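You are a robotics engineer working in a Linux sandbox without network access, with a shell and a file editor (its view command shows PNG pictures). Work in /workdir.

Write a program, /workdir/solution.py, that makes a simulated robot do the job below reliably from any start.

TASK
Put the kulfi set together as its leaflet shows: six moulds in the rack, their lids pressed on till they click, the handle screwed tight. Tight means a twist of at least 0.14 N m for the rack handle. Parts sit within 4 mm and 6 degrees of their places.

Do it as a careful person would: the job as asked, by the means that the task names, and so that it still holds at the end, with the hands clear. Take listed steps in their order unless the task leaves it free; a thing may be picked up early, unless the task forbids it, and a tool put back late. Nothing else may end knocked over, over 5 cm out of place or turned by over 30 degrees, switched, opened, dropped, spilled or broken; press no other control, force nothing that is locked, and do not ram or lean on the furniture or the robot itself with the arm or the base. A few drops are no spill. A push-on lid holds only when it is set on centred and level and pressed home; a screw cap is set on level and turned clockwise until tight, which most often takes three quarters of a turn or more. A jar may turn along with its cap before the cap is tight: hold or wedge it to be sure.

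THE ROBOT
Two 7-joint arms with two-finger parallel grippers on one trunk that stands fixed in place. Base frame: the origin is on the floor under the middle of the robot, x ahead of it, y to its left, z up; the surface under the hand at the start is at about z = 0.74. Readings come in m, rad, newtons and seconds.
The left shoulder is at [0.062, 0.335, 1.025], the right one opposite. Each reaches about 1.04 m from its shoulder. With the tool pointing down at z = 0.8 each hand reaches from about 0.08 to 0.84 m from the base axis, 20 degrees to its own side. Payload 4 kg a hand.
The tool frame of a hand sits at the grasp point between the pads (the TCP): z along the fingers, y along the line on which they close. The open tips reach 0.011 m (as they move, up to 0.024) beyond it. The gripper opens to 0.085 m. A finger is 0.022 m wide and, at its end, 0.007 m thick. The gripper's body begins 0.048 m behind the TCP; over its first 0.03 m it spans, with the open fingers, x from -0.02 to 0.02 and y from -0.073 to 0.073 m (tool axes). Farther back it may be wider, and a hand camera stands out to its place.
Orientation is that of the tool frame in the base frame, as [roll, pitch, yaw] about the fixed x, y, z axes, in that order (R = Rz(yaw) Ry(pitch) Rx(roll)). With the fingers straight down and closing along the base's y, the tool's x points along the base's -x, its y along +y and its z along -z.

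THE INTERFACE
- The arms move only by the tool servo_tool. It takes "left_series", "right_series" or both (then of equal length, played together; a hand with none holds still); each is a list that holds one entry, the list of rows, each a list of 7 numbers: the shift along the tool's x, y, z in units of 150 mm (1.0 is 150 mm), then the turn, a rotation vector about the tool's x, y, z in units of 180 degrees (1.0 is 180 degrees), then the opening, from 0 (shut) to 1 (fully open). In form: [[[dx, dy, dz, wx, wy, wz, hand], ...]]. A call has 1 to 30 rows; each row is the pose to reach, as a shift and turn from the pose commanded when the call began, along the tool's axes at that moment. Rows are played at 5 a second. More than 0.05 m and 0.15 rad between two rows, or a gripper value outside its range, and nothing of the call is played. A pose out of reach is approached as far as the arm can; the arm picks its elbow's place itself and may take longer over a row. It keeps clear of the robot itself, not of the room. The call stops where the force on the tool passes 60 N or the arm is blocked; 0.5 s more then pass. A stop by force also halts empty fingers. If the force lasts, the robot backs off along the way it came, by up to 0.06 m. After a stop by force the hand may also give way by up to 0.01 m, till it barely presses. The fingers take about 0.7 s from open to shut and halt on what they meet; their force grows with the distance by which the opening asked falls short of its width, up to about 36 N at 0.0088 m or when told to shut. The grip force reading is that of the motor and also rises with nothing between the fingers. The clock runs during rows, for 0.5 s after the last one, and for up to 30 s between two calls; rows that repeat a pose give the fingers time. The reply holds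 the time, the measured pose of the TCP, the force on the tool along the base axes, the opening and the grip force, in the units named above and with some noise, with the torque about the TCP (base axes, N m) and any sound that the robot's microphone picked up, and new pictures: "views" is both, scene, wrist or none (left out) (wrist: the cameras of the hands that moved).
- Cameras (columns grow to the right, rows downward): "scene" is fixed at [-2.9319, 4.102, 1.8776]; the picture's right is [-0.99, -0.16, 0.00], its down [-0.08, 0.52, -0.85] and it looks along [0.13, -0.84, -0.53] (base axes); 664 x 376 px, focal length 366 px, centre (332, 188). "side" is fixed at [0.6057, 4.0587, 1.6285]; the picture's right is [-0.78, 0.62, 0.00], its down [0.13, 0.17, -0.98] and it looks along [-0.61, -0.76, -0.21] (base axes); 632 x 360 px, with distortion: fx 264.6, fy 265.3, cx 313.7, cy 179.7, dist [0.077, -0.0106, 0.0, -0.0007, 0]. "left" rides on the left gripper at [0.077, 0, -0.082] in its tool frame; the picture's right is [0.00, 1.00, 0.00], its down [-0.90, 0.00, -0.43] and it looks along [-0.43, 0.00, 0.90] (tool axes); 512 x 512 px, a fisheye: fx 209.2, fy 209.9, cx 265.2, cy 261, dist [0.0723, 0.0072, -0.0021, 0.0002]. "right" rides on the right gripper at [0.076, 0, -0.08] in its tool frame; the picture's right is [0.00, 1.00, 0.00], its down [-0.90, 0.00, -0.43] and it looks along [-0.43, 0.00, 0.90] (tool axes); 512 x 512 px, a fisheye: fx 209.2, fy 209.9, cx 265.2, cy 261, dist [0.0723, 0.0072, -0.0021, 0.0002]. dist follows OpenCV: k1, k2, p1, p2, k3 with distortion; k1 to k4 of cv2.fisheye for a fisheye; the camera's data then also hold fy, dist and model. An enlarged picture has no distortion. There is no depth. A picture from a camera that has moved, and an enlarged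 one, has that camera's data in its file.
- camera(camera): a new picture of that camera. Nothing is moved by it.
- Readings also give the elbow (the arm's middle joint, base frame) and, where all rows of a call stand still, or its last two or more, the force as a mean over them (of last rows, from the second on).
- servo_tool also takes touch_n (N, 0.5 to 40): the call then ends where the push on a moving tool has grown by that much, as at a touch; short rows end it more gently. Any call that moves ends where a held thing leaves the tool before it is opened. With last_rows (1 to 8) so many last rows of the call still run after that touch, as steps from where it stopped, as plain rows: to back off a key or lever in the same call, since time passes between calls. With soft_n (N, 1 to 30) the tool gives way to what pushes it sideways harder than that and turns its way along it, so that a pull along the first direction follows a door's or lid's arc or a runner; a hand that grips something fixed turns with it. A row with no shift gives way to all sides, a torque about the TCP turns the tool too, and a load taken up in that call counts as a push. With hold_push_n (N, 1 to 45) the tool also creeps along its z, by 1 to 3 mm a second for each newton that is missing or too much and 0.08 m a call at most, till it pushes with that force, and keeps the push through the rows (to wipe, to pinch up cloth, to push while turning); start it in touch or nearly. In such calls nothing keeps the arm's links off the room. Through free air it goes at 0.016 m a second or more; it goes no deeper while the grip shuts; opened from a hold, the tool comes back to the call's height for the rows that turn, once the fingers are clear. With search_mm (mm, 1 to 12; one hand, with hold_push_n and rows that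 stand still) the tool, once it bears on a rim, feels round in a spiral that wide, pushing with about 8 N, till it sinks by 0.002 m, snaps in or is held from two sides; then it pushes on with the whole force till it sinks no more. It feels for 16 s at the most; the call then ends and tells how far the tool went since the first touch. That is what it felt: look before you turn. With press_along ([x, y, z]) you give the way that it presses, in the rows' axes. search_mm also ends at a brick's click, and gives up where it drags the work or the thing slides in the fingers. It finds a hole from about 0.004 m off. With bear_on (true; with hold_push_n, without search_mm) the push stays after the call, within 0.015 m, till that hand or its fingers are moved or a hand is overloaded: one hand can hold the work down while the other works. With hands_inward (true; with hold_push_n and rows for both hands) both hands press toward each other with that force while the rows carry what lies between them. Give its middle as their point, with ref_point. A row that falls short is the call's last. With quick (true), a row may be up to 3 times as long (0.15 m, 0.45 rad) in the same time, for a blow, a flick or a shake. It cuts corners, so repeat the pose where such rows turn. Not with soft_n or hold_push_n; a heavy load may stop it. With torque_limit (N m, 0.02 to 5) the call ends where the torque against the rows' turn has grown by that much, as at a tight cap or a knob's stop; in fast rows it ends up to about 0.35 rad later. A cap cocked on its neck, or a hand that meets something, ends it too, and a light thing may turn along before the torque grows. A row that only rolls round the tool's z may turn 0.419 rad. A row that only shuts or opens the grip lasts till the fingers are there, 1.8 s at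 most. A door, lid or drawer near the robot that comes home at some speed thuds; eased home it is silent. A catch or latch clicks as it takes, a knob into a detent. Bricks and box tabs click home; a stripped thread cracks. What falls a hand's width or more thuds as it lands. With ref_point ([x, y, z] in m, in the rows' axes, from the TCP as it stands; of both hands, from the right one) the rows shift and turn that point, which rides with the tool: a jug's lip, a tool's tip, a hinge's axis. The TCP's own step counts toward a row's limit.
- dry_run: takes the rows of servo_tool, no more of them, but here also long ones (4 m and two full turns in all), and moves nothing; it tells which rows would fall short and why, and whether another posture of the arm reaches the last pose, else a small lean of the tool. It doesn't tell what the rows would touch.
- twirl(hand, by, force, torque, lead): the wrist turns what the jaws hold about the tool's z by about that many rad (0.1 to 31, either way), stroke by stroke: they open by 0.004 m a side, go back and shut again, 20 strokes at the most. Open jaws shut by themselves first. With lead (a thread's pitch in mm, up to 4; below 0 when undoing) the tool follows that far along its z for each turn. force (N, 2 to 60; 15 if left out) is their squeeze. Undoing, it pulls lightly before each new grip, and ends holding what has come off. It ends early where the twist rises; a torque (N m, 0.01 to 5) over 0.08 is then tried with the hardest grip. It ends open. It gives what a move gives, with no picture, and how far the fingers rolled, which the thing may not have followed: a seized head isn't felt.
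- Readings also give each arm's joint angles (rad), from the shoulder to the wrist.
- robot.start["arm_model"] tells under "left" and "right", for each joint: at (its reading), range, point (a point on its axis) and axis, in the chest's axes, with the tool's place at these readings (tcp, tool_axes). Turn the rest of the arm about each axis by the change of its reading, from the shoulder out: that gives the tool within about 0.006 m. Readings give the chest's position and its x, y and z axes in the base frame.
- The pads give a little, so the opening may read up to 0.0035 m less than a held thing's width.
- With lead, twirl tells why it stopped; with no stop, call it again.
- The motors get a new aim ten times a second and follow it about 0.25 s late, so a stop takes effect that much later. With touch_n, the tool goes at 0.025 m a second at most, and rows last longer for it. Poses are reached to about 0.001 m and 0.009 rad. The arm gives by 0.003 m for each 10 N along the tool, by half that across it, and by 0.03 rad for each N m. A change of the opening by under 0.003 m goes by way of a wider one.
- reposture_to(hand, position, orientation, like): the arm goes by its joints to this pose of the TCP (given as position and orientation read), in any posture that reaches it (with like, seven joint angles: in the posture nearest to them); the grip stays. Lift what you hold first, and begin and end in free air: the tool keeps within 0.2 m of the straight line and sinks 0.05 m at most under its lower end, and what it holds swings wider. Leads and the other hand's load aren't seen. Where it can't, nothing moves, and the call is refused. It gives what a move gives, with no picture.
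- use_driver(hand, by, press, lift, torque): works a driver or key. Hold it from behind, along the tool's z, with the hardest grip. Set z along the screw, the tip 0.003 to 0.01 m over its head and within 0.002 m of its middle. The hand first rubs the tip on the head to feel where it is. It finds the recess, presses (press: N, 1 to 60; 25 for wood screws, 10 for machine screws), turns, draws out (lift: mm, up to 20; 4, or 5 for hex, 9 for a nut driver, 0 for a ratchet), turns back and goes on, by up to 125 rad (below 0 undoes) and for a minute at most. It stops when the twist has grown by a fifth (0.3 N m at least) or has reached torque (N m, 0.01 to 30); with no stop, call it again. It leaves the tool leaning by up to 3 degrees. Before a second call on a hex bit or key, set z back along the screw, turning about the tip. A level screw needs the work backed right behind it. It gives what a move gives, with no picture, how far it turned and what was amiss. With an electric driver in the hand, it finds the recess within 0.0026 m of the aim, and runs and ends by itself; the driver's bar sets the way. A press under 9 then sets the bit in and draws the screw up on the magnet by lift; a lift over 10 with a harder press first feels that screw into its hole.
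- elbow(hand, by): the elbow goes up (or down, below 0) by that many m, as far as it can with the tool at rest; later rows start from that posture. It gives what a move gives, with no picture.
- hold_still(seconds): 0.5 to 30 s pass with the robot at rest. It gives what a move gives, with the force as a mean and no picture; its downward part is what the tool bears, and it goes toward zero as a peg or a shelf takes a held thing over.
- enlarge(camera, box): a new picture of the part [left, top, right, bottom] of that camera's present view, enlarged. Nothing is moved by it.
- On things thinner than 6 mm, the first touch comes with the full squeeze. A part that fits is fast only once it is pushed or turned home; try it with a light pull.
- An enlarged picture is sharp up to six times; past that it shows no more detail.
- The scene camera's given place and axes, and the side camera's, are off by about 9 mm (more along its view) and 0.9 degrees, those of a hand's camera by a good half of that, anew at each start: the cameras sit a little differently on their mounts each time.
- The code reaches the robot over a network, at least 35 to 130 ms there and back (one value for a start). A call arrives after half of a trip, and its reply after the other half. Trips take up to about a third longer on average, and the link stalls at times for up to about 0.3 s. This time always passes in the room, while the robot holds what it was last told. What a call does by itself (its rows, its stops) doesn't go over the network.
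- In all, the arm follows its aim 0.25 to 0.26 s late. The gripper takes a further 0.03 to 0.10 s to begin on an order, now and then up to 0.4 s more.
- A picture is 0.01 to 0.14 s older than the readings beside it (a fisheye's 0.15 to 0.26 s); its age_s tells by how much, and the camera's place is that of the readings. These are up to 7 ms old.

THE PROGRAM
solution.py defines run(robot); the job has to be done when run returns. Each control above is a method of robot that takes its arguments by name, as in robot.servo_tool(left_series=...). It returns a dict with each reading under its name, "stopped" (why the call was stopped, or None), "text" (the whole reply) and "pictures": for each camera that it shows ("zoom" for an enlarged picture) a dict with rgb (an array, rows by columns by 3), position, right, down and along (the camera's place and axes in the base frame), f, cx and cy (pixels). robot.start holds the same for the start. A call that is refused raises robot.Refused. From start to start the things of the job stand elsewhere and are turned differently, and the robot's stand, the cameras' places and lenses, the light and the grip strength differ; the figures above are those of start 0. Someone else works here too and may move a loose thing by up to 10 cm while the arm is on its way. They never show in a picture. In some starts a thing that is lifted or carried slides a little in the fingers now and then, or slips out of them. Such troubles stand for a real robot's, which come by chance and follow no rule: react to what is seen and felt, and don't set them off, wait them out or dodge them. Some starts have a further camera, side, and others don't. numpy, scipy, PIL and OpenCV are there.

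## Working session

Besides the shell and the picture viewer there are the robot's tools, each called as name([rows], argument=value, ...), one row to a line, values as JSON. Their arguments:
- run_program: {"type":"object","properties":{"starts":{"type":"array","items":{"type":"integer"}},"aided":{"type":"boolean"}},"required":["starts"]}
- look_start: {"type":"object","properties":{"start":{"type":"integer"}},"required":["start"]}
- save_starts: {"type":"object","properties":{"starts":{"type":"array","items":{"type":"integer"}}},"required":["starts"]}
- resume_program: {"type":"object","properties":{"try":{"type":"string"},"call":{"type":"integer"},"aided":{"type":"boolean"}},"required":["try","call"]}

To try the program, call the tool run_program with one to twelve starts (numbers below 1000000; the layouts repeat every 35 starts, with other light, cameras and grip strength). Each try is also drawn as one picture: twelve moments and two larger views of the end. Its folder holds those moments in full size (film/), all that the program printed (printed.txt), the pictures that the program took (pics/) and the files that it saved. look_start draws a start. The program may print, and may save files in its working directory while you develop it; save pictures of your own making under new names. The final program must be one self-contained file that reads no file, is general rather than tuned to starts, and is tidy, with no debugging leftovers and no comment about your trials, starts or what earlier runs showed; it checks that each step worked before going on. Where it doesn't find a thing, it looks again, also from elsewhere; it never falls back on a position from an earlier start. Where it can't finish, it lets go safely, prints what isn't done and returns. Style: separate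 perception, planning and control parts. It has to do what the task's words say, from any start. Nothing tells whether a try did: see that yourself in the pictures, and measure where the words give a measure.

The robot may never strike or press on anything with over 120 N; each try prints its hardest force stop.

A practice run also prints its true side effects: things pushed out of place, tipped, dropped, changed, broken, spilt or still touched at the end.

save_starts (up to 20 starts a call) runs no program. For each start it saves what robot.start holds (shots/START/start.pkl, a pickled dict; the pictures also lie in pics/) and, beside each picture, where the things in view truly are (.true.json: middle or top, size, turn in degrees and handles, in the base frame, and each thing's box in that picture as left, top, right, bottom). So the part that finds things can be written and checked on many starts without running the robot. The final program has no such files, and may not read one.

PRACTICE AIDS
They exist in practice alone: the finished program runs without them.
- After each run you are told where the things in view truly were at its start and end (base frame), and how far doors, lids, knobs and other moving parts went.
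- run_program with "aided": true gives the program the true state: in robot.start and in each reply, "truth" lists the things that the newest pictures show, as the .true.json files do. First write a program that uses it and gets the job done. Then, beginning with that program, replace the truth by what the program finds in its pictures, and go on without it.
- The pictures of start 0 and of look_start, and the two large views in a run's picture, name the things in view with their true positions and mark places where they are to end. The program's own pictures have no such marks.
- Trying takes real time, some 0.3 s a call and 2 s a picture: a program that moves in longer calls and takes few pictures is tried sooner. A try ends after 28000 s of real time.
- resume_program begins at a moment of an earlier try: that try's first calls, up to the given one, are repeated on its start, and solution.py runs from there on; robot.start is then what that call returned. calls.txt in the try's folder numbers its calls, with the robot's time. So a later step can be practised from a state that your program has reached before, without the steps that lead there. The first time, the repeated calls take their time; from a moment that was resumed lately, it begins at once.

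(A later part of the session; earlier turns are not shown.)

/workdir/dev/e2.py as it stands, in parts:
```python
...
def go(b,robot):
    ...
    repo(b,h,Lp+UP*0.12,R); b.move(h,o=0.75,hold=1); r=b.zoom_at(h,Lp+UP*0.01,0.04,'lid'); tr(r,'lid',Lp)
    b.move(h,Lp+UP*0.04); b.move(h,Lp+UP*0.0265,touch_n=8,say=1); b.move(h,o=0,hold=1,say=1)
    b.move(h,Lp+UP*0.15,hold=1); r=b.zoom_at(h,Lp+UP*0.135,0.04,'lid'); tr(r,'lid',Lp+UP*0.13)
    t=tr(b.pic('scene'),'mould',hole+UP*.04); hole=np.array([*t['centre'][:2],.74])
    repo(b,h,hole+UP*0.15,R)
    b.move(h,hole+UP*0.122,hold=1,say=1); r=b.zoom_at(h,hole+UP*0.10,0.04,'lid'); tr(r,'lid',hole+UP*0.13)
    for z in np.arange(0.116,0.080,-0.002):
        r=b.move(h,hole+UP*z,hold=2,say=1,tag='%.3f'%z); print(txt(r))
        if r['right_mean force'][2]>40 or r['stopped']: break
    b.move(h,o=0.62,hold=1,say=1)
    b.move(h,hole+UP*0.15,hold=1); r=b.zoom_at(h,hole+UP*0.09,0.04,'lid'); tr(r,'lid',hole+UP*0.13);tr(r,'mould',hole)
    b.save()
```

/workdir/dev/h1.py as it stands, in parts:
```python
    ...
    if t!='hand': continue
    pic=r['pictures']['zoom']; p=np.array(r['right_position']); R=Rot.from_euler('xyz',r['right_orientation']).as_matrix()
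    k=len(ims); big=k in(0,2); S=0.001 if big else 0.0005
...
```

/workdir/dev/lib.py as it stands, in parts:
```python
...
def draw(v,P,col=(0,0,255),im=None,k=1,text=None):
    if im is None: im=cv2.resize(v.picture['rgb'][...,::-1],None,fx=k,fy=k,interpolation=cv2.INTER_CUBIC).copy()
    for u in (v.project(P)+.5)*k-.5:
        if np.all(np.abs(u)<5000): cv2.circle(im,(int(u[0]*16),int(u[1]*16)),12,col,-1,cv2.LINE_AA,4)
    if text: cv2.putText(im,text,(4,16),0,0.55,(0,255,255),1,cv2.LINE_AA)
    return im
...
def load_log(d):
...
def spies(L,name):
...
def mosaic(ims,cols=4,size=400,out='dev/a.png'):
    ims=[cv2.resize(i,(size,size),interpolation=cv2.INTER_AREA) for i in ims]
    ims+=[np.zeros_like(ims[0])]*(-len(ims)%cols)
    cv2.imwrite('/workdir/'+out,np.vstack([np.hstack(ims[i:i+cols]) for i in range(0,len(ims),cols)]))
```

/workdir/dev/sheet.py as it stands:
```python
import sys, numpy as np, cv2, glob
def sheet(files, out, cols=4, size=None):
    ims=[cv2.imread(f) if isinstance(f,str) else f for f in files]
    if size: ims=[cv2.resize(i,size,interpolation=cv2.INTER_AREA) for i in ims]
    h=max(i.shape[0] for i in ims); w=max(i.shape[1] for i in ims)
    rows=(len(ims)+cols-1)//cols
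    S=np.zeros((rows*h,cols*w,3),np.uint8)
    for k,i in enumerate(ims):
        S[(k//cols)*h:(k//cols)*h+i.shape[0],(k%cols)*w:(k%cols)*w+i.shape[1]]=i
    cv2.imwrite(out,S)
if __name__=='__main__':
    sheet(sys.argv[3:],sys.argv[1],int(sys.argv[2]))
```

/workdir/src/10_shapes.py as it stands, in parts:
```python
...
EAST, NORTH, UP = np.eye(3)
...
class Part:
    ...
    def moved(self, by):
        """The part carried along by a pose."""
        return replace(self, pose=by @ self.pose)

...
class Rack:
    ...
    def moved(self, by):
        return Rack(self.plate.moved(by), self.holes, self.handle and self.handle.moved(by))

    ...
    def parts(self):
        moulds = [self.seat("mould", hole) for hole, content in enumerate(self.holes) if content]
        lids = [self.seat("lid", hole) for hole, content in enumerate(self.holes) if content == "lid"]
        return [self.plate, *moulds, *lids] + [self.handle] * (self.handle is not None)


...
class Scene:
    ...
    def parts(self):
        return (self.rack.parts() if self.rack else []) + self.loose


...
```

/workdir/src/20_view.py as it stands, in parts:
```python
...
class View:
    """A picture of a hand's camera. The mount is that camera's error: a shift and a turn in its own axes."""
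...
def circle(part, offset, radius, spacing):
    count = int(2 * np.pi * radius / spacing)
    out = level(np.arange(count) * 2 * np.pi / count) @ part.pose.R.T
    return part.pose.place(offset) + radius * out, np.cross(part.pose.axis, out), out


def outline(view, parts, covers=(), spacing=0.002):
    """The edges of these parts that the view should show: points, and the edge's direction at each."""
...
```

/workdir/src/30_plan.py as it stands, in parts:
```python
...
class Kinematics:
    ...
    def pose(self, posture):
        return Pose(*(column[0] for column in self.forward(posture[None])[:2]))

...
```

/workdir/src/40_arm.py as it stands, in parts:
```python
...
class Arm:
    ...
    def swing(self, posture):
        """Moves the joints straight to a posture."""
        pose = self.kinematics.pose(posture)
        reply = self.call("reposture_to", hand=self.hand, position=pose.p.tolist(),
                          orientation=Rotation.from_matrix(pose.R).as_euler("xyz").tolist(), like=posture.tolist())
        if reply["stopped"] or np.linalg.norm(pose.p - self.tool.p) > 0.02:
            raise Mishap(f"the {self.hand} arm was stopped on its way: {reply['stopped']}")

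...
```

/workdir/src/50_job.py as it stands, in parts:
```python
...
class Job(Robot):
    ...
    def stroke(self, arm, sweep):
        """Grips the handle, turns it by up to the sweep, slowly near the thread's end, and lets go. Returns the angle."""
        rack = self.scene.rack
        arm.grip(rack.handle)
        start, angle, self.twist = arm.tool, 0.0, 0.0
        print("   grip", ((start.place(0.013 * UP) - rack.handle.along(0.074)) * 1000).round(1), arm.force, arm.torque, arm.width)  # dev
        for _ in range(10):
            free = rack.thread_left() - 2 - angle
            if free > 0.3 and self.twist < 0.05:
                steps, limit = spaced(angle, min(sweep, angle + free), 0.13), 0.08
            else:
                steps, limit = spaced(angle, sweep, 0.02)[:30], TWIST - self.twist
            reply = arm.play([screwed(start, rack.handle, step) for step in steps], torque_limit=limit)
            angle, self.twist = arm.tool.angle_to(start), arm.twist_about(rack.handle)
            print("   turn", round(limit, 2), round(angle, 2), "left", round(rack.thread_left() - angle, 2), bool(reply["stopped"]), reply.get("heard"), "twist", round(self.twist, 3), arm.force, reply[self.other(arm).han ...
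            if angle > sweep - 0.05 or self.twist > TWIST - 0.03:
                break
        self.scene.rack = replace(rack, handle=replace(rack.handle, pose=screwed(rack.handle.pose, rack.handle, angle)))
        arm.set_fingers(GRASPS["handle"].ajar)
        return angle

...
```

```bash
cd /workdir && cat > /tmp/q.py <<'E'
import sys; sys.path.insert(0,'/workdir/dev')
from lib import *
ims=[]
L=load_log('014_start7')
for (v,),r in spies(L,'refit_load')[2:9]:
    w=View(v.picture,v.mount,v.tool,v.width,v.table)
    im=draw(w,outline(w,[v.load.moved(v.tool)])[0],(255,0,0),text=f'{v.index}')
    if r: im=draw(w,outline(w,[r.moved(v.tool)])[0],(0,0,255),im)
    ims.append(im)
(v,rack,kind,hole),(p,s)=spies(L,'refit_seat')[13]
for a,r in spies(L,'refit_seat'):
    if a[3]==5 and a[2]=='mould' and a[1].holes[5]=='mould':
        v=a[0]; ims.append(draw(v,outline(v,[r[0]])[0],text=f'{v.index} {r[1]:.2f}')); break
mosaic(ims,4,450)
for i,(n,a,r) in enumerate(L):
    if n=='servo_tool' and r['stopped'] and a.get('touch_n')==7:
        h='left' if 'left_series' in a else 'right'; p=[x for x in L[:i] if isinstance(x[2],dict)][-1][2]
        print(i,h,p[h+'_position'],r[h+'_position'],np.array(a[h+'_series'][0])[-1,:3]*150,r[h+'_wrist_force'],p[h+'_joint angles'],r[h+'_joint angles'],r['stopped'][:90])
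E
python /tmp/q.py | cut -c1-400
```

```text
342 right [0.6898, -0.1006, 0.9441] [0.6908, -0.1007, 0.9211] [-48.3618  -2.3342  23.4744] [0.5, -0.4, 1.4] [1.004, 1.197, 0.723, 0.85, 0.452, 1.363, -1.777] [1.002, 1.229, 0.719, 0.857, 0.445, 1.34, -1.806] stopped in row 2 (right hand): the force on the tool changed by as much as was asked; the 
```

View /workdir/dev/a.png

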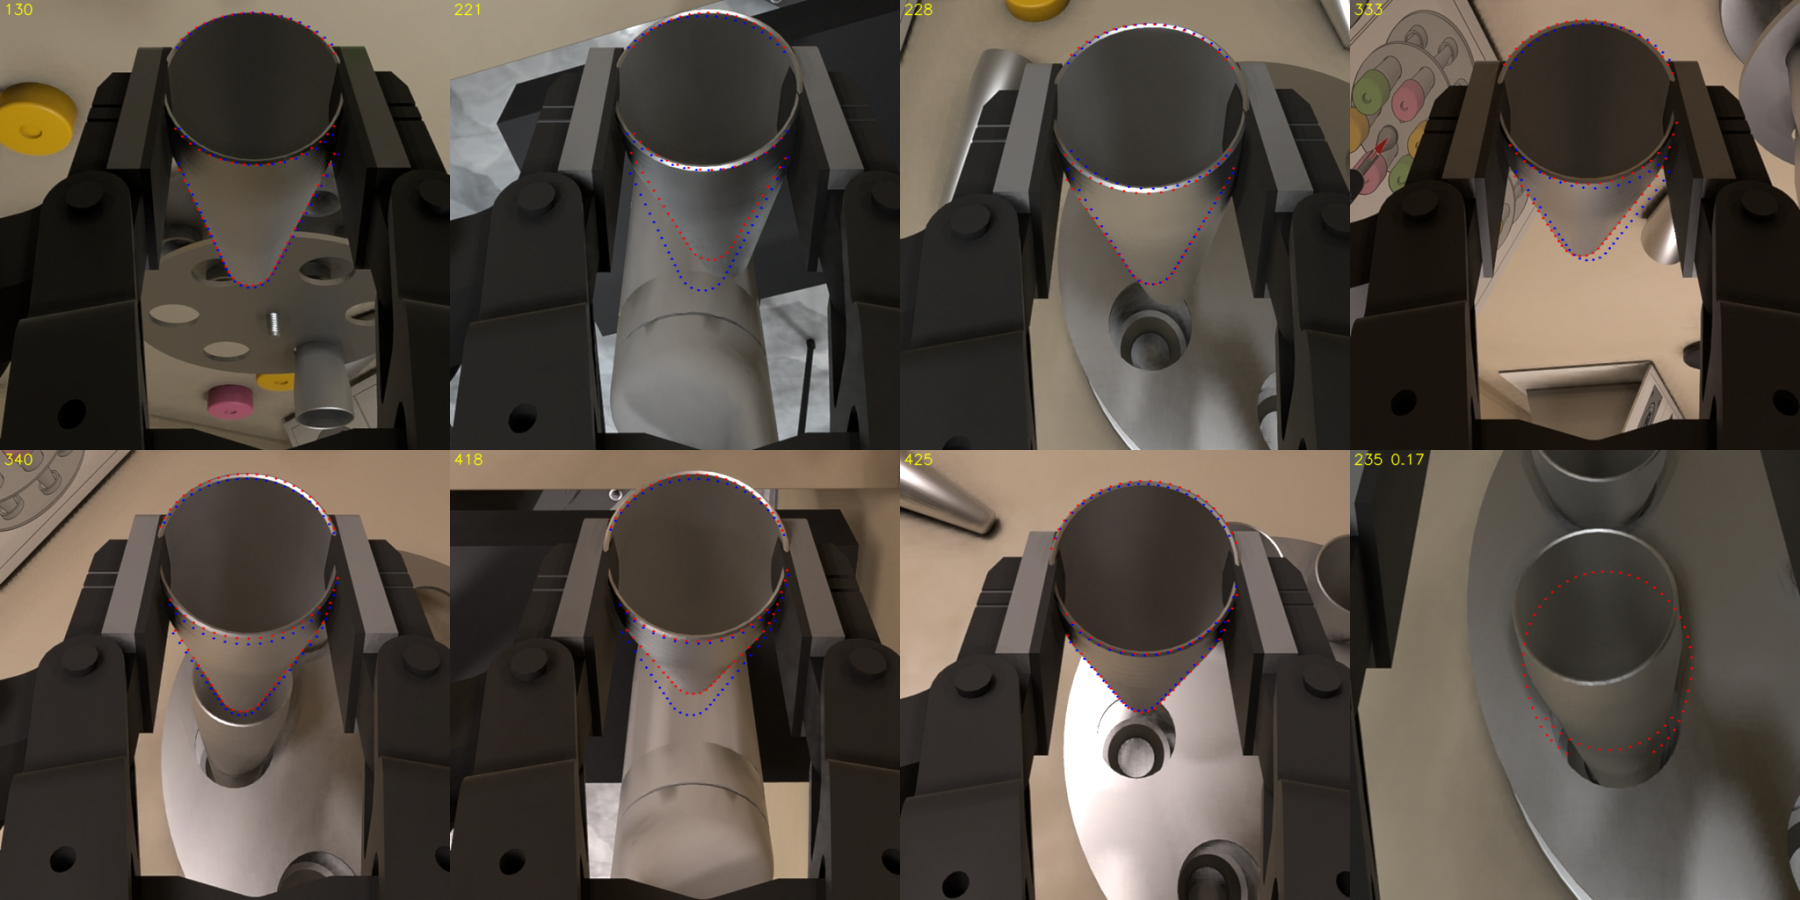

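```bash
cd /workdir && ls runs/014_start10 runs/014_start10/film; grep -n "green" -A8 runs/014_start10/printed.txt | grep -v survey | sed -n 1,18p | cut -c1-150;  cat > /tmp/q.py <<'E'
import sys; sys.path.insert(0,'/workdir/dev')
from lib import *
ims=[]
L=load_log('014_start10')
for (views,rack,reach),(r2,s) in spies(L,'refit_rack')[-3:]:
    v=views[0]; ims.append(draw(v,outline(v,r2.parts())[0],text=f'{v.index} {s:.2f}'))
mosaic(ims,3,600)
E
python /tmp/q.py
```

```text
runs/014_start10:
calls.txt
film
film.png
log.pkl
pics
printed.txt
solution.py

runs/014_start10/film:
00_0s.png
01_41s.png
02_85s.png
03_130s.png
04_191s.png
05_290s.png
06_366s.png
07_511s.png
08_703s.png
09_867s.png
10_1014s.png
11_1157s.png
18-left picks mould at [0.638 0.072 0.752] slant 64 tilt -0.0 cost 1.18
19-   part 0.79 [0.3 0.1 0. ]
20-   load [0.81 0.75 0.7 ] [ 0.7 -1.   2.1] [-0.   0.5 -0. ]
21-   rack 0.85 [ 0.3 -0.   0. ] 0.2
22-   load [0.8  0.74 0.68] [-1.2  0.5  1.1] [0.  0.1 0.1]
23-   in False [-0.3 -1.4 -1.3] [-0.5 -0.2  0.2]
24-   seat mould 5 0.8 [-0.4 -1.2 -0.2]
25-right picks mould at [ 0.512 -0.254  0.752] slant 64 tilt -0.0 cost 0.84
--
47-   load [0.82 0.77 0.7 ] [ 0.6 -0.3  0.5] [-0.1  0.1 -0.2]
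48-   rack 0.93 [ 0.1  0.6 -0. ] 0.1
49-   load [0.83 0.77 0.71] [-0.2 -0.   0.3] [-0. -0.  0.]
50-   in False [1.2 2.5 2.3] [ 0.2 -1.2  2.4]
51-   seat mould 3 0.84 [ 1.   1.2 -0. ]
52-left picks mould at [0.702 0.042 0.752] slant 64 tilt 0.0 cost 1.38
53-   part 0.75 [-0.6  0.1  0. ]
54-   load [0.81 0.76 0.69] [-1.3  0.6  1.8] [ 0.  -1.1  0.1]
--
```

View /workdir/dev/a.png

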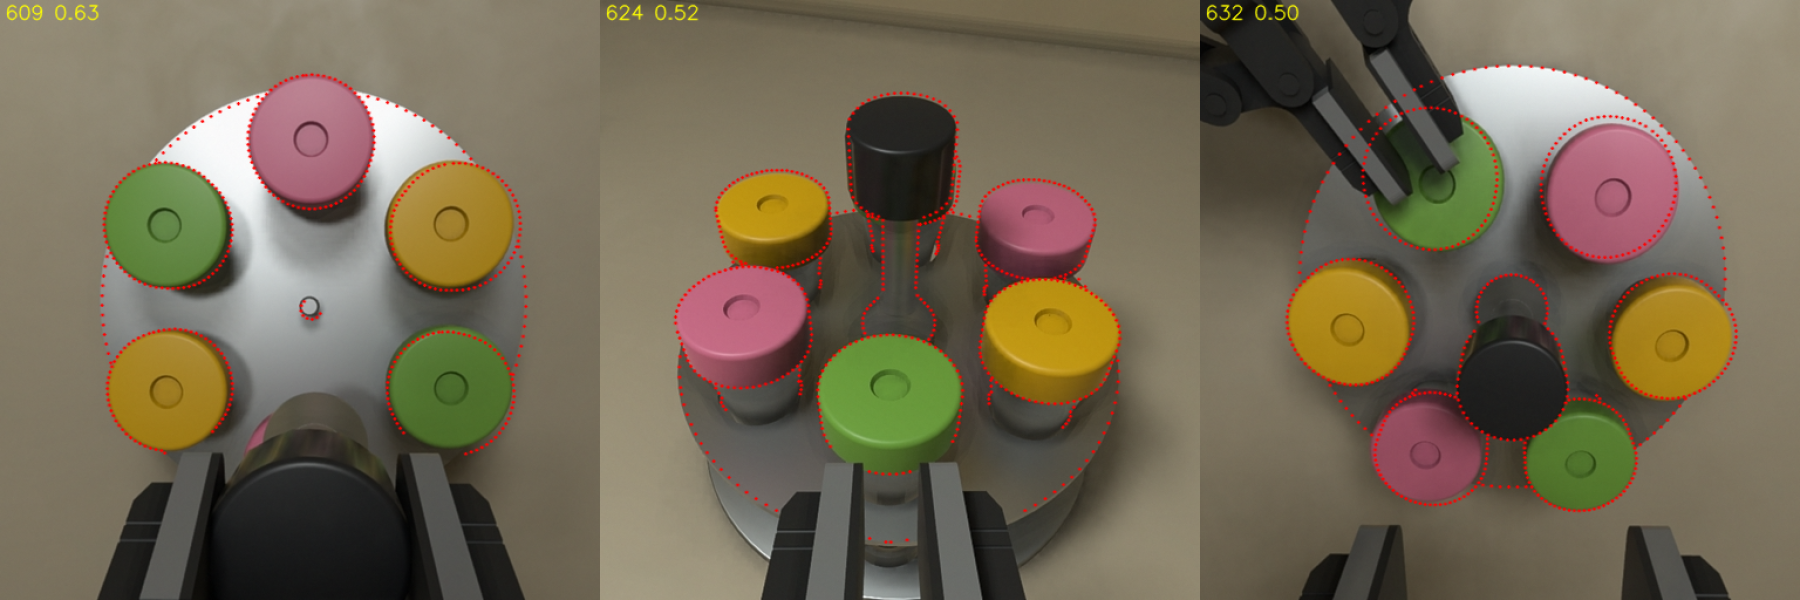

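```bash
cd /workdir && tail -32 runs/014_start10/calls.txt | cut -c1-130 | head -24; cat > /tmp/q.py <<'E'
import sys; sys.path.insert(0,'/workdir/dev')
from lib import *
L=load_log('014_start10')
(views,rack,reach),(r2,s)=spies(L,'refit_rack')[-1]; print(r2.plate.pose.p)
(views,rack,reach),(r2,s)=spies(L,'refit_rack')[-2]; v=views[0]
P=np.vstack([circle(r2.plate,0.002*UP,r,0.004)[0] for r in (0.086,)])
cv2.imwrite('/workdir/dev/a.png',cv2.resize(draw(v,P),(600,600)))
for n,a,r in L[-26:]:
    if isinstance(r,dict): print(n,a.get('torque_limit'),r['right_wrist_torque'],r['right_orientation'],r['left_wrist_torque'],r['stopped'],r.get('right_mean force'), [k for k in r if 'mean' in k or 'torque' in k])  if n!='reposture_to' and L.index((n,a,r))<len(L)-8 else 0
E
python /tmp/q.py 2>&1 | cut -c1-330
```

```text
526 1084.7 s servo_tool
527 1090.3 s servo_tool
528 1091.5 s servo_tool
529 1100.6 s servo_tool
530 1101.7 s hold_still
531 1102.7 s hold_still
532 1103.7 s hold_still
533 1105.7 s servo_tool
534 1111.3 s servo_tool
535 1112.4 s servo_tool
536 1116.4 s servo_tool
537 1117.4 s hold_still
538 1118.5 s hold_still
539 1119.5 s hold_still
540 1126.9 s servo_tool
541 1127.9 s hold_still
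542 1129.0 s hold_still
543 1130.0 s hold_still
544 1131.4 s servo_tool
545 1132.5 s hold_still
546 1133.5 s hold_still
547 1134.5 s hold_still
548 1138.1 s servo_tool
549 1139.1 s hold_still
[ 0.6488 -0.0855  0.74  ]
hold_still None [-0.15, -0.14, 0.01] [3.14, 0.004, -1.687] [-0.15, -0.02, -0.02] None [-1.37, -6.25, 3.73] ['left_mean force', 'left_wrist_torque', 'right_mean force', 'right_wrist_torque']
servo_tool None [-0.01, 0.0, 0.01] [3.141, 0.004, -1.687] [-0.17, -0.03, 0.0] None [0.31, -0.04, -0.01] ['left_mean force', 'left_wrist_torque', 'right_mean force', 'right_wrist_torque']
servo_tool None [-0.02, -0.03, 0.0] [-3.138, 0.002, 1.309] [-0.16, -0.01, -0.04] None [0.31, -0.04, -0.01] ['left_wrist_torque', 'right_wrist_torque', 'left_mean force', 'right_mean force']
servo_tool None [0.01, 0.05, -0.01] [-3.136, 0.002, 1.309] [-0.2, -0.02, 0.02] None [-1.0, -0.28, 0.18] ['left_mean force', 'left_wrist_torque', 'right_mean force', 'right_wrist_torque']
servo_tool 0.08 [0.01, 0.03, -0.03] [-3.138, 0.0, -0.876] [-0.19, -0.02, 0.04] None [-1.0, -0.28, 0.18] ['left_wrist_torque', 'right_wrist_torque', 'left_mean force', 'right_mean force']
hold_still None [0.03, -0.02, 0.01] [-3.138, 0.0, -0.876] [-0.16, -0.01, 0.0] None [0.8, -3.09, -0.07] ['left_mean force', 'left_wrist_torque', 'right_mean force', 'right_wrist_torque']
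hold_still None [-0.05, 0.02, -0.02] [-3.138, -0.002, -0.876] [-0.14, 0.0, 0.0] None [0.51, -3.01, -0.14] ['left_mean force', 'left_wrist_torque', 'right_mean force', 'right_wrist_torque']
hold_still None [-0.04, 0.01, 0.0] [-3.138, -0.002, -0.876] [-0.17, 0.01, 0.0] None [0.63, -3.17, -0.05] ['left_mean force', 'left_wrist_torque', 'right_mean force', 'right_wrist_torque']
servo_tool 0.23337724244992647 [-0.19, -0.17, 0.1] [-3.14, 0.005, -1.468] [-0.18, -0.04, -0.01] None [0.63, -3.17, -0.05] ['left_wrist_torque', 'right_wrist_torque', 'left_mean force', 'right_mean force']
hold_still None [-0.16, -0.15, 0.12] [-3.14, 0.005, -1.468] [-0.2, -0.01, 0.0] None [-2.3, -6.0, 0.36] ['left_mean force', 'left_wrist_torque', 'right_mean force', 'right_wrist_torque']
hold_still None [-0.14, -0.16, 0.13] [-3.14, 0.005, -1.468] [-0.16, -0.08, -0.01] None [-1.96, -5.83, 0.04] ['left_mean force', 'left_wrist_torque', 'right_mean force', 'right_wrist_torque']
hold_still None [-0.13, -0.14, 0.11] [-3.14, 0.005, -1.468] [-0.15, -0.05, -0.02] None [-2.04, -5.6, -0.05] ['left_mean force', 'left_wrist_torque', 'right_mean force', 'right_wrist_torque']
servo_tool 0.11602415832079611 [-0.05, -0.02, 0.08] [-3.138, 0.002, -1.517] [-0.16, -0.04, 0.02] stopped in row 3 (right hand): the torque grew by the amount asked; the commanded pose is now the measured one [-2.04, -5.6, -0.05] ['left_wrist_torque', 'right_wrist_torque', 'left_mean force', 'right_mean force']
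hold_still None [-0.03, 0.04, 0.01] [-3.137, 0.002, -1.517] [-0.18, -0.03, 0.02] None [1.01, -1.79, 0.16] ['left_mean force', 'left_wrist_torque', 'right_mean force', 'right_wrist_torque']
hold_still None [-0.01, -0.01, -0.02] [-3.137, 0.002, -1.517] [-0.17, -0.02, 0.0] None [1.14, -1.75, 0.51] ['left_mean force', 'left_wrist_torque', 'right_mean force', 'right_wrist_torque']
hold_still None [-0.01, -0.04, -0.02] [-3.137, 0.002, -1.517] [-0.15, -0.03, -0.04] None [0.84, -1.58, -0.06] ['left_mean force', 'left_wrist_torque', 'right_mean force', 'right_wrist_torque']
servo_tool 0.22423923010783964 [-0.01, -0.07, 0.22] [-3.138, -0.004, -1.677] [-0.17, -0.05, 0.0] None [0.84, -1.58, -0.06] ['left_wrist_torque', 'right_wrist_torque', 'left_mean force', 'right_mean force']
hold_still None [-0.15, -0.17, 0.21] [-3.138, -0.002, -1.679] [-0.2, -0.04, 0.0] None [-0.58, -3.11, 0.12] ['left_mean force', 'left_wrist_torque', 'right_mean force', 'right_wrist_torque']
```

View /workdir/dev/a.png

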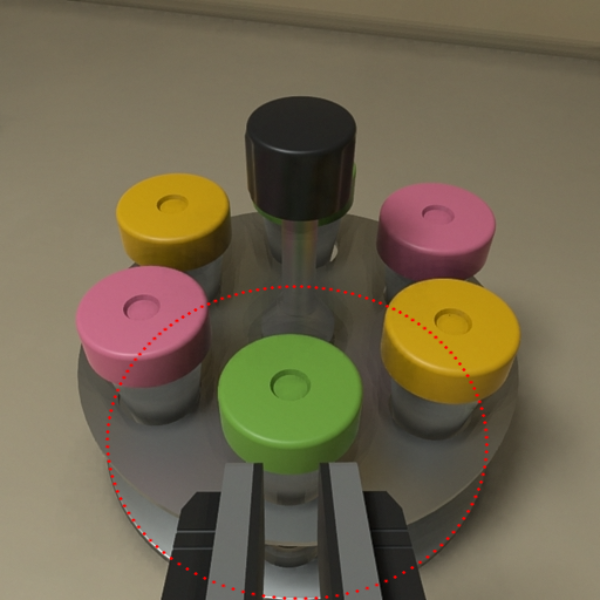

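```bash
cd /workdir; wc -l src/*.py dev/*.py; cat src/00_head.py src/10_shapes.py
```

```text
    17 src/00_head.py
   217 src/10_shapes.py
   223 src/20_view.py
   350 src/25_find.py
   432 src/30_plan.py
   110 src/40_arm.py
   419 src/50_job.py
    69 dev/base.py
    25 dev/c1.py
    25 dev/c2.py
    33 dev/c3.py
    51 dev/e1.py
    63 dev/e2.py
    42 dev/e3.py
    42 dev/f1.py
    22 dev/f2.py
    19 dev/f3.py
     9 dev/f4.py
    23 dev/fake.py
    19 dev/h1.py
    31 dev/k1.py
    65 dev/kin.py
    56 dev/lib.py
    18 dev/o1.py
    11 dev/p1.py
    21 dev/s1.py
    10 dev/s2.py
    12 dev/sheet.py
     9 dev/sub.py
     8 dev/t1.py
     4 dev/t2.py
    11 dev/v1.py
     4 dev/v10.py
    14 dev/v2.py
    17 dev/v3.py
    18 dev/v4.py
    15 dev/v5.py
    10 dev/v6.py
    25 dev/v7.py
    30 dev/v8.py
    15 dev/v9.py
    41 dev/vis0.py
    43 dev/wrap.py
  2698 total
"""Puts the kulfi set together: six moulds into the rack, their lids on, the handle screwed tight.

The file has four parts: the shapes of the things, perception, planning and control.
Lengths are in m, angles in rad and forces in N, in the base frame unless said otherwise.
"""
from contextlib import suppress
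from dataclasses import dataclass, field, replace
from functools import cached_property, lru_cache, partial
from itertools import product

import cv2
import numpy as np
from scipy import ndimage
from scipy.optimize import least_squares
from scipy.spatial.distance import cdist
from scipy.spatial.transform import Rotation

# ======================================================================================
# Geometry and the shapes of the things
# ======================================================================================

EAST, NORTH, UP = np.eye(3)
TABLE = 0.74
HANDS = ("right", "left")

# The leaflet's steps 3 to 5; seen from above the colours also follow anticlockwise in this order.
COLOURS = ("green", "yellow", "pink")

PLATE_RADIUS, PLATE_HEIGHT, PLATE_THICKNESS = 0.086, 0.054, 0.002
RING_RADIUS, HOLE_RADIUS = 0.058, 0.0152
MOULD_SEAT, LID_SEAT = 0.004, 0.0815
STUD_RADIUS, STUD_HEIGHT, THREAD_LENGTH, THREAD_PITCH = 0.004, 0.012, 0.008, 0.00125
MOULD_LENGTH, MOULD_RADIUS = 0.086, 0.0175
LID_HEIGHT, LID_RADIUS, DIMPLE_RADIUS = 0.015, 0.0215, 0.006
HANDLE_LENGTH, KNOB_RADIUS = 0.086, 0.016
LEAFLET_WIDTH, LEAFLET_HEIGHT, LEAFLET_LEAN = 0.42, 0.265, 0.47

# Every part is turned about its z. It is a list of convex pieces, each a list of (height, radius).
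SHAPES = {
    "mould": [[(0.0, 0.0053), (0.0018, 0.007), (0.073, MOULD_RADIUS), (MOULD_LENGTH, MOULD_RADIUS)]],
    "lid": [[(0.0, LID_RADIUS), (0.0135, LID_RADIUS), (LID_HEIGHT, 0.020)]],
    "handle": [[(0.062, KNOB_RADIUS), (0.084, KNOB_RADIUS), (HANDLE_LENGTH, 0.0145)],
               [(0.015, 0.006), (0.062, 0.006)],
               [(0.0, 0.014), (0.002, 0.014), (0.015, 0.006)]],
    "rack": [[(PLATE_HEIGHT - PLATE_THICKNESS, PLATE_RADIUS), (PLATE_HEIGHT, PLATE_RADIUS)],
             [(PLATE_HEIGHT, STUD_RADIUS), (PLATE_HEIGHT + STUD_HEIGHT, STUD_RADIUS)]],
}
# On its side: the slope of a part's axis and the height of its middle.
LYING = {"mould": (0.118, 0.0122), "lid": (0.0, LID_RADIUS), "handle": (0.03, 0.0153)}


def unit(v):
    v = np.asarray(v, float)
    return v / np.maximum(np.linalg.norm(v, axis=-1, keepdims=True), 1e-12)


def wrap(angle):
    return (angle + np.pi) % (2 * np.pi) - np.pi


def level(heading):
    """The horizontal direction(s) of that heading."""
    heading = np.asarray(heading, float)
    return np.stack([np.cos(heading), np.sin(heading), np.zeros_like(heading)], -1)


def heading_of(v):
    return np.arctan2(v[1], v[0])


def turn(vector):
    return Rotation.from_rotvec(vector).as_matrix()


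def axes_from(z, x):
    """Axes whose z is the given one and whose x is as near as can be to the given one."""
    z = unit(z)
    x = unit(x - z * (x @ z))
    return np.stack([x, np.cross(z, x), z], 1)


@dataclass(frozen=True, eq=False)
class Pose:
    p: np.ndarray
    R: np.ndarray = field(default_factory=lambda: np.eye(3))

    def __matmul__(self, other):
        return Pose(self.p + self.R @ other.p, self.R @ other.R)

    def inverse(self):
        return Pose(-self.R.T @ self.p, self.R.T)

    def place(self, points):
        return self.p + np.asarray(points) @ self.R.T

    def shifted(self, by):
        return Pose(self.p + by, self.R)

    def turned(self, vector, about):
        spin = turn(vector)
        return Pose(about + spin @ (self.p - about), spin @ self.R)

    def toward(self, other, share):
        spin = Rotation.from_matrix(other.R @ self.R.T).as_rotvec()
        return Pose(self.p + share * (other.p - self.p), turn(share * spin) @ self.R)

    def angle_to(self, other):
        return Rotation.from_matrix(other.R @ self.R.T).magnitude()

    @property
    def axis(self):
        return self.R[:, 2]


@dataclass(eq=False)
class Part:
    """A thing of the set. Its pose sits at the mould's tip, the lid's rim or the handle's or rack's foot."""
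    kind: str
    pose: Pose
    colour: str = ""

    @property
    def name(self):
        return f"{self.colour} {self.kind}".strip()

    @property
    def middle(self):
        return self.along(max(h for piece in SHAPES[self.kind] for h, _ in piece) / 2)

    def moved(self, by):
        """The part carried along by a pose."""
        return replace(self, pose=by @ self.pose)

    def along(self, height):
        return self.pose.p + height * self.pose.axis

    def pieces(self, count):
        """For each convex piece, points on its circles."""
        ring = level(np.arange(count) * 2 * np.pi / count)
        return [self.pose.place(np.vstack([r * ring + h * UP for h, r in piece])) for piece in SHAPES[self.kind]]


def lying(kind, x, y, heading, colour=""):
    """A part on its side, with its middle over (x, y) and its top toward that heading."""
    slope, height = LYING[kind]
    part = Part(kind, Pose(np.zeros(3), axes_from(np.cos(slope) * level(heading) + np.sin(slope) * UP, UP)), colour)
    return replace(part, pose=part.pose.shifted([x, y, TABLE + height] - part.middle))


def standing(kind, x, y, heading=0.0, colour=""):
    return Part(kind, Pose(np.array([x, y, TABLE]), turn(heading * UP)), colour)


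def posts_of(part):
    """Upright posts (x, y, radius, top) that cover a part."""
    posts = []
    for piece in SHAPES[part.kind]:
        heights, radii = np.transpose(piece)
        lean = np.linalg.norm(part.pose.axis[:2])
        for height in np.linspace(heights[0], heights[-1], 2 + int(lean * np.ptp(heights) / 0.008)):
            middle, radius = part.along(height), np.interp(height, heights, radii)
            posts.append([*middle[:2], radius, middle[2] + lean * radius])
    return posts


def hole_offset(hole):
    return RING_RADIUS * level(hole * np.pi / 3)


@dataclass(eq=False)
class Rack:
    """The rack and what its holes hold: nothing, an open "mould" or one with its "lid". Hole 0 is for green."""
    plate: Part
    holes: tuple = ("",) * 6
    handle: Part = None

    def seat(self, kind, hole=None):
        """That part in its place on the rack; the handle as it stands on the stud before it is turned."""
        height = {"mould": MOULD_SEAT, "lid": LID_SEAT, "handle": PLATE_HEIGHT + THREAD_LENGTH}[kind]
        offset = height * UP + (0 if hole is None else hole_offset(hole))
        return Part(kind, self.plate.pose @ Pose(offset), COLOURS[hole % 3] if kind == "lid" else "")

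    def filled(self, hole, content):
        return replace(self, holes=(*self.holes[:hole], content, *self.holes[hole + 1:]))

    def moved(self, by):
        return Rack(self.plate.moved(by), self.holes, self.handle and self.handle.moved(by))

    def thread_left(self):
        """The angle by which the handle has yet to be turned."""
        return (self.handle.pose.p[2] - TABLE - PLATE_HEIGHT) / THREAD_PITCH * 2 * np.pi

    def parts(self):
        moulds = [self.seat("mould", hole) for hole, content in enumerate(self.holes) if content]
        lids = [self.seat("lid", hole) for hole, content in enumerate(self.holes) if content == "lid"]
        return [self.plate, *moulds, *lids] + [self.handle] * (self.handle is not None)


@dataclass(eq=False)
class Scene:
    """What is known of the table. The leaflet's pose sits in the middle of its foot, with x away from the robot."""
    wall: float = None
    leaflet: Pose = None
    rack: Rack = None
    loose: list = field(default_factory=list)
    clutter: np.ndarray = field(default_factory=lambda: np.zeros((0, 3)))

    def parts(self):
        return (self.rack.parts() if self.rack else []) + self.loose


def fingertip(width):
    """How far the fingertips reach beyond the TCP; the fingers swing forward as they shut."""
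    return np.sqrt(0.0572 ** 2 - (width / 2 - 0.0049) ** 2) - 0.0322


def finger_boxes(width):
    """The gripper as boxes [x0, x1, y0, y1, z0, z1] in the tool frame."""
    tip, half = fingertip(width), width / 2
    side = np.array([[-0.011, 0.011, half, half + 0.008, tip - 0.02, tip],
                     [-0.011, 0.011, half, half + 0.0135, tip - 0.0375, tip - 0.02],
                     [-0.0195, 0.0195, half, half + 0.031, tip - 0.056, tip - 0.036],
                     [-0.0195, 0.0195, 0.7 * half, max(half + 0.033, 0.056), -0.047, tip - 0.055]])
    other_side = side[:, [0, 1, 3, 2, 4, 5]] * [1, 1, -1, -1, 1, 1]
    palm = max(half + 0.033, 0.066)
    return np.vstack([side, other_side, [-0.0195, 0.0195, -palm, palm, -0.10, -0.046]])


WRIST_BOXES = np.array([[-0.038, 0.038, -0.034, 0.034, -0.19, -0.098],    # the gripper's base
                        [-0.053, -0.03, -0.017, 0.017, -0.116, -0.08],    # the box on its back
                        [0.06, 0.10, -0.016, 0.016, -0.12, -0.083],       # the camera
                        [0.04, 0.077, -0.046, 0.046, -0.168, -0.143]])    # the ledge behind the camera
```

```bash
cd /workdir; cat src/20_view.py
```

```text
# ======================================================================================
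# Perception
# ======================================================================================

class View:
    """A picture of a hand's camera. The mount is that camera's error: a shift and a turn in its own axes."""

    def __init__(self, picture, mount, tool, width, table=None, load=None):
        self.picture, self.tool, self.width, self.load = picture, tool, width, load
        self.image = cv2.GaussianBlur(picture["rgb"].astype(np.float32), (0, 0), 0.7)
        self.remount(mount)
        self.table = self.table_colour() if table is None else table

    def remount(self, mount):
        stated = Pose(np.array(self.picture["position"]),
                      np.stack([self.picture[k] for k in ("right", "down", "along")], 1))
        self.camera = stated @ Pose(mount[:3], turn(mount[3:]))
        self.eye, self.mount = self.camera.p, mount
        return self

    def project(self, points):
        return project(self.picture, (points - self.eye) @ self.camera.R)

    def sample(self, pixels, image=None):
        pixels = pixels.astype(np.float32)
        return cv2.remap(self.image if image is None else image, pixels[..., 0], pixels[..., 1],
                         cv2.INTER_LINEAR, borderMode=cv2.BORDER_REPLICATE)

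    def table_colour(self):
        """The logarithm of the table's colour round the camera's foot."""
        points = np.stack(np.meshgrid(*[np.linspace(-0.3, 0.3, 40)] * 2, [0]), -1)[:, :, 0] + [*self.eye[:2], TABLE]
        use = self.shows(points) & (points[..., 0] > 0.32) & (points[..., 1] > -0.46)
        if use.sum() < 20:
            return np.median(np.log(self.image + 4), (0, 1))
        return np.median(np.log(self.sample(self.project(points))[use] + 4), 0)

    def tone(self, points):
        """Brightness, redness and blueness against the table's, for a sheet of points."""
        red, green, blue = np.moveaxis(np.log(self.sample(self.project(points)) + 4) - self.table, 2, 0)
        return np.dstack([(red + green + blue) / 3, red - green, blue - (red + green) / 2]).astype(np.float32)

    def shows(self, points, margin=0.001):
        """Which points lie inside the picture and not behind the gripper or its load."""
        pixels = self.project(points)
        rows, columns = self.image.shape[:2]
        seen = (pixels.min(-1) > 3) & (pixels[..., 0] < columns - 4) & (pixels[..., 1] < rows - 4)
        if "dist" in self.picture:
            seen &= np.linalg.norm(pixels - [self.picture["cx"], self.picture["cy"]], axis=-1) < 0.475 * columns
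        to_tool = self.tool.inverse()
        eye = to_tool.place(self.eye)
        rays = to_tool.place(points) - eye
        rays = np.where(np.abs(rays) < 1e-9, 1e-9, rays)
        for box in finger_boxes(self.width):
            a, b = (box[0::2] - margin - eye) / rays, (box[1::2] + margin - eye) / rays
            enter, leave = np.minimum(a, b).max(-1), np.maximum(a, b).min(-1)
            seen &= (enter > np.minimum(leave, 1)) | (leave < 0)
        for piece in self.load.moved(self.tool).pieces(12) if self.load else []:
            seen &= ~hidden_by(self, hull_of(self, piece), points, 0.006)
        return seen


def project(lens, points):
    """Pixels of points that are given in the camera's own axes."""
    if "dist" in lens:
        radius = np.maximum(np.hypot(points[..., 0], points[..., 1]), 1e-9)
        angle = np.arctan2(radius, points[..., 2])
        scale = angle * np.polyval([*lens["dist"][::-1], 1], angle ** 2) / radius
    else:
        scale = 1 / np.maximum(points[..., 2], 1e-3)
    focal = [lens["f"], lens.get("fy", lens["f"])]
    return points[..., :2] * scale[..., None] * focal + [lens["cx"] - 0.5, lens["cy"] - 0.5]


# ---------------------------------------------------------------- outlines of the parts

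def hull_of(view, points):
    """The corners of the outline of a convex set of points, in order."""
    toward = axes_from(points.mean(0) - view.eye, np.array([0.6, 0.7, 0.4]))
    local = (points - view.eye) @ toward
    flat = (local[:, :2] / np.maximum(local[:, 2:], 1e-3)).astype(np.float32)
    return points[cv2.convexHull(flat, returnPoints=False)[:, 0]]


def hidden_by(view, hull, points, slack):
    """Which points lie behind that outline, or less than the slack beside it."""
    rays, corners = points - view.eye, hull - view.eye
    walls = unit(np.cross(corners, np.roll(corners, -1, 0)))
    walls *= np.sign(walls @ corners.mean(0))[:, None]
    return (rays @ walls.T).min(-1) > -slack


def strung(corners, spacing, sight=UP):
    """Points along a closed polygon, evenly spaced as seen along a line of sight, and its direction at each."""
    sides = np.roll(corners, -1, 0) - corners
    lengths = np.linalg.norm(np.cross(sides, sight), axis=1)
    ends = np.cumsum(lengths)
    at = np.arange(spacing / 2, ends[-1], spacing)
    k = np.searchsorted(ends, at)
    return corners[k] + sides[k] * (1 - (ends[k] - at) / lengths[k])[:, None], unit(sides[k])


def circle(part, offset, radius, spacing):
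    count = int(2 * np.pi * radius / spacing)
    out = level(np.arange(count) * 2 * np.pi / count) @ part.pose.R.T
    return part.pose.place(offset) + radius * out, np.cross(part.pose.axis, out), out


def outline(view, parts, covers=(), spacing=0.002):
    """The edges of these parts that the view should show: points, and the edge's direction at each."""
    pieces = [(part, piece) for part in [*parts, *covers] for piece in part.pieces(96 if part.kind == "rack" else 48)]
    hulls = [hull_of(view, piece) for _, piece in pieces]
    found = []
    for k, (part, piece) in enumerate(pieces):
        if part not in parts:
            continue
        plate = part.kind == "rack" and np.ptp(piece[:, 0]) > PLATE_RADIUS
        edges = [strung(hulls[k], spacing * (2 if plate else 1), unit(piece.mean(0) - view.eye))]
        if part.kind == "mould" and (view.eye - part.along(MOULD_LENGTH)) @ part.pose.axis > 0.02:
            points, ahead, _ = circle(part, MOULD_LENGTH * UP, MOULD_RADIUS - 0.0004, spacing)
            inner = hidden_by(view, hulls[k], points, -0.0012)
            edges.append((points[inner], ahead[inner]))
        if plate:
            for hole in range(6):
                points, ahead, out = circle(part, hole_offset(hole) + PLATE_HEIGHT * UP, HOLE_RADIUS, spacing)
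                sharp = (unit(view.eye - points) * out).sum(1) > -0.1
                edges.append((points[sharp], ahead[sharp]))
        points, ahead = (np.vstack(column) for column in zip(*edges))
        seen = view.shows(points)
        for j, (other, other_piece) in enumerate(pieces):
            if j == k:
                continue
            behind = hidden_by(view, hulls[j], points, 0.0007)
            if other.kind == "rack":
                behind &= points[:, 2] < other_piece[:, 2].max() + 0.003
            elif part.kind == "rack" or (part.kind, other.kind) == ("mould", "lid"):
                behind &= points[:, 2] < other_piece[:, 2].max()
            elif other is not part:
                behind &= np.linalg.norm(other.middle - view.eye) < np.linalg.norm(part.middle - view.eye)
            seen &= ~behind
        found.append((points[seen], ahead[seen]))
    return tuple(np.vstack(column) for column in zip(*found))


# ---------------------------------------------------------------- fitting outlines to edges

class EdgeSearch:
    """The edges that a picture has across an outline, up to so many pixels to either side of it."""

    def __init__(self, view, points, ahead, reach):
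        self.pixels = view.project(points)
        tangents = unit(view.project(points + 1e-4 * ahead) - self.pixels)
        self.normals = tangents[:, ::-1] * [1, -1]
        steps = np.arange(-np.ceil(reach) - 1.5, np.ceil(reach) + 1.6, 0.5)
        lines = self.pixels[:, None] + steps[:, None] * self.normals[:, None]
        strips = np.stack([view.sample(lines + s * tangents[:, None]) for s in (-1.5, 0, 1.5)])
        colours = strips.mean(0)
        across = np.linalg.norm(colours[:, 3:] - colours[:, :-3], axis=2) / 1.5
        lengthwise = np.linalg.norm(strips[2] - strips[0], axis=2)[:, 1:-2] / 3
        contrast = across / (0.02 * colours.mean(2)[:, 1:-2] + 1.5)
        before, here, after = across[:, :-2], across[:, 1:-1], across[:, 2:]
        peak = (here >= before) & (here > after) & (here > 1.5 * lengthwise[:, 1:-1])
        self.steps = steps[2:-3] + 0.25
        self.offsets = self.steps + 0.25 * (before - after) / np.minimum(before - 2 * here + after, -1e-6)
        self.strength = peak * (contrast ** 2 / (contrast ** 2 + 1))[:, 1:-1]

    def votes(self, shifts, blur):
        """The support for each row of shifts, a shift being a number of pixels for each point."""
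        near = np.zeros_like(self.strength)
        for step in np.arange(-int(4 * blur), int(4 * blur) + 1):
            near = np.maximum(near, np.roll(self.strength, step, 1) * np.exp(-0.5 * (step / 2 / blur) ** 2))
        index = np.rint((shifts - self.steps[0]) * 2).astype(int)
        inside = (index >= 0) & (index < len(self.steps))
        return (near[np.arange(len(near)), np.clip(index, 0, len(self.steps) - 1)] * inside).sum(1)

    def nearest(self, blur):
        """For each point the offset of its best edge, and a weight for it."""
        weights = self.strength * np.exp(-0.5 * (self.steps / blur) ** 2)
        rows, best = np.arange(len(weights)), weights.argmax(1)
        return np.where(weights.max(1) > 0, self.offsets[rows, best], 0), weights[rows, best]


def fit(views, parts, play, axes=np.eye(3), pivot=None, covers=()):
    """Moves the parts, as one body, onto the edges in the views.

    The play tells how far they may be off: three shifts and three turns in the given axes, about the pivot.
    Returns the moved parts and the share of their outline that lies on edges.
    """
    play = np.asarray(play, float)
    free = np.flatnonzero(play)
    basis = (np.kron(np.eye(2), axes) * play)[:, free]
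    pivot = parts[0].middle if pivot is None else pivot
    random = np.random.default_rng(0)
    total, support = np.zeros(len(free)), 0.0
    for span in (1, 0.6, 0.3, 0.12, 0, 0, 0):
        searches, slopes = [], []
        for view in views:
            points, ahead = outline(view, parts, covers)
            if len(points) < 12:
                continue
            moves = basis[:3].T[:, None] + np.cross(basis[3:].T[:, None], points - pivot)
            drift = (view.project(points + 1e-3 * moves) - view.project(points)) / 1e-3
            reach = min(60, 3 + span * np.linalg.norm(drift, axis=(0, 2)).max())
            searches.append(EdgeSearch(view, points, ahead, reach))
            slopes.append((drift * searches[-1].normals).sum(2))
        if not searches:
            return parts, 0.0
        J = np.hstack(slopes)
        if span:
            tries = np.vstack([np.zeros(len(free)), random.uniform(-span, span, (3000, len(free)))])
            blur = max(0.8, span * np.abs(J).mean() * 0.06 * len(free))
            votes = sum(search.votes(tries @ slope, blur) for search, slope in zip(searches, slopes))
            step = tries[(votes / J.shape[1] - 0.01 * ((total + tries) ** 2).sum(1)).argmax()]
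        else:
            offsets, weights = np.hstack([search.nearest(1.0) for search in searches])
            step = np.linalg.solve((J * weights) @ J.T + 4 * np.eye(len(free)), (J * weights) @ offsets - 4 * total)
            support = weights.mean()
        total += step
        move = basis @ step
        parts = [replace(part, pose=part.pose.turned(move[3:], pivot).shifted(move[:3])) for part in parts]
        pivot = pivot + move[:3]
    return parts, support
```

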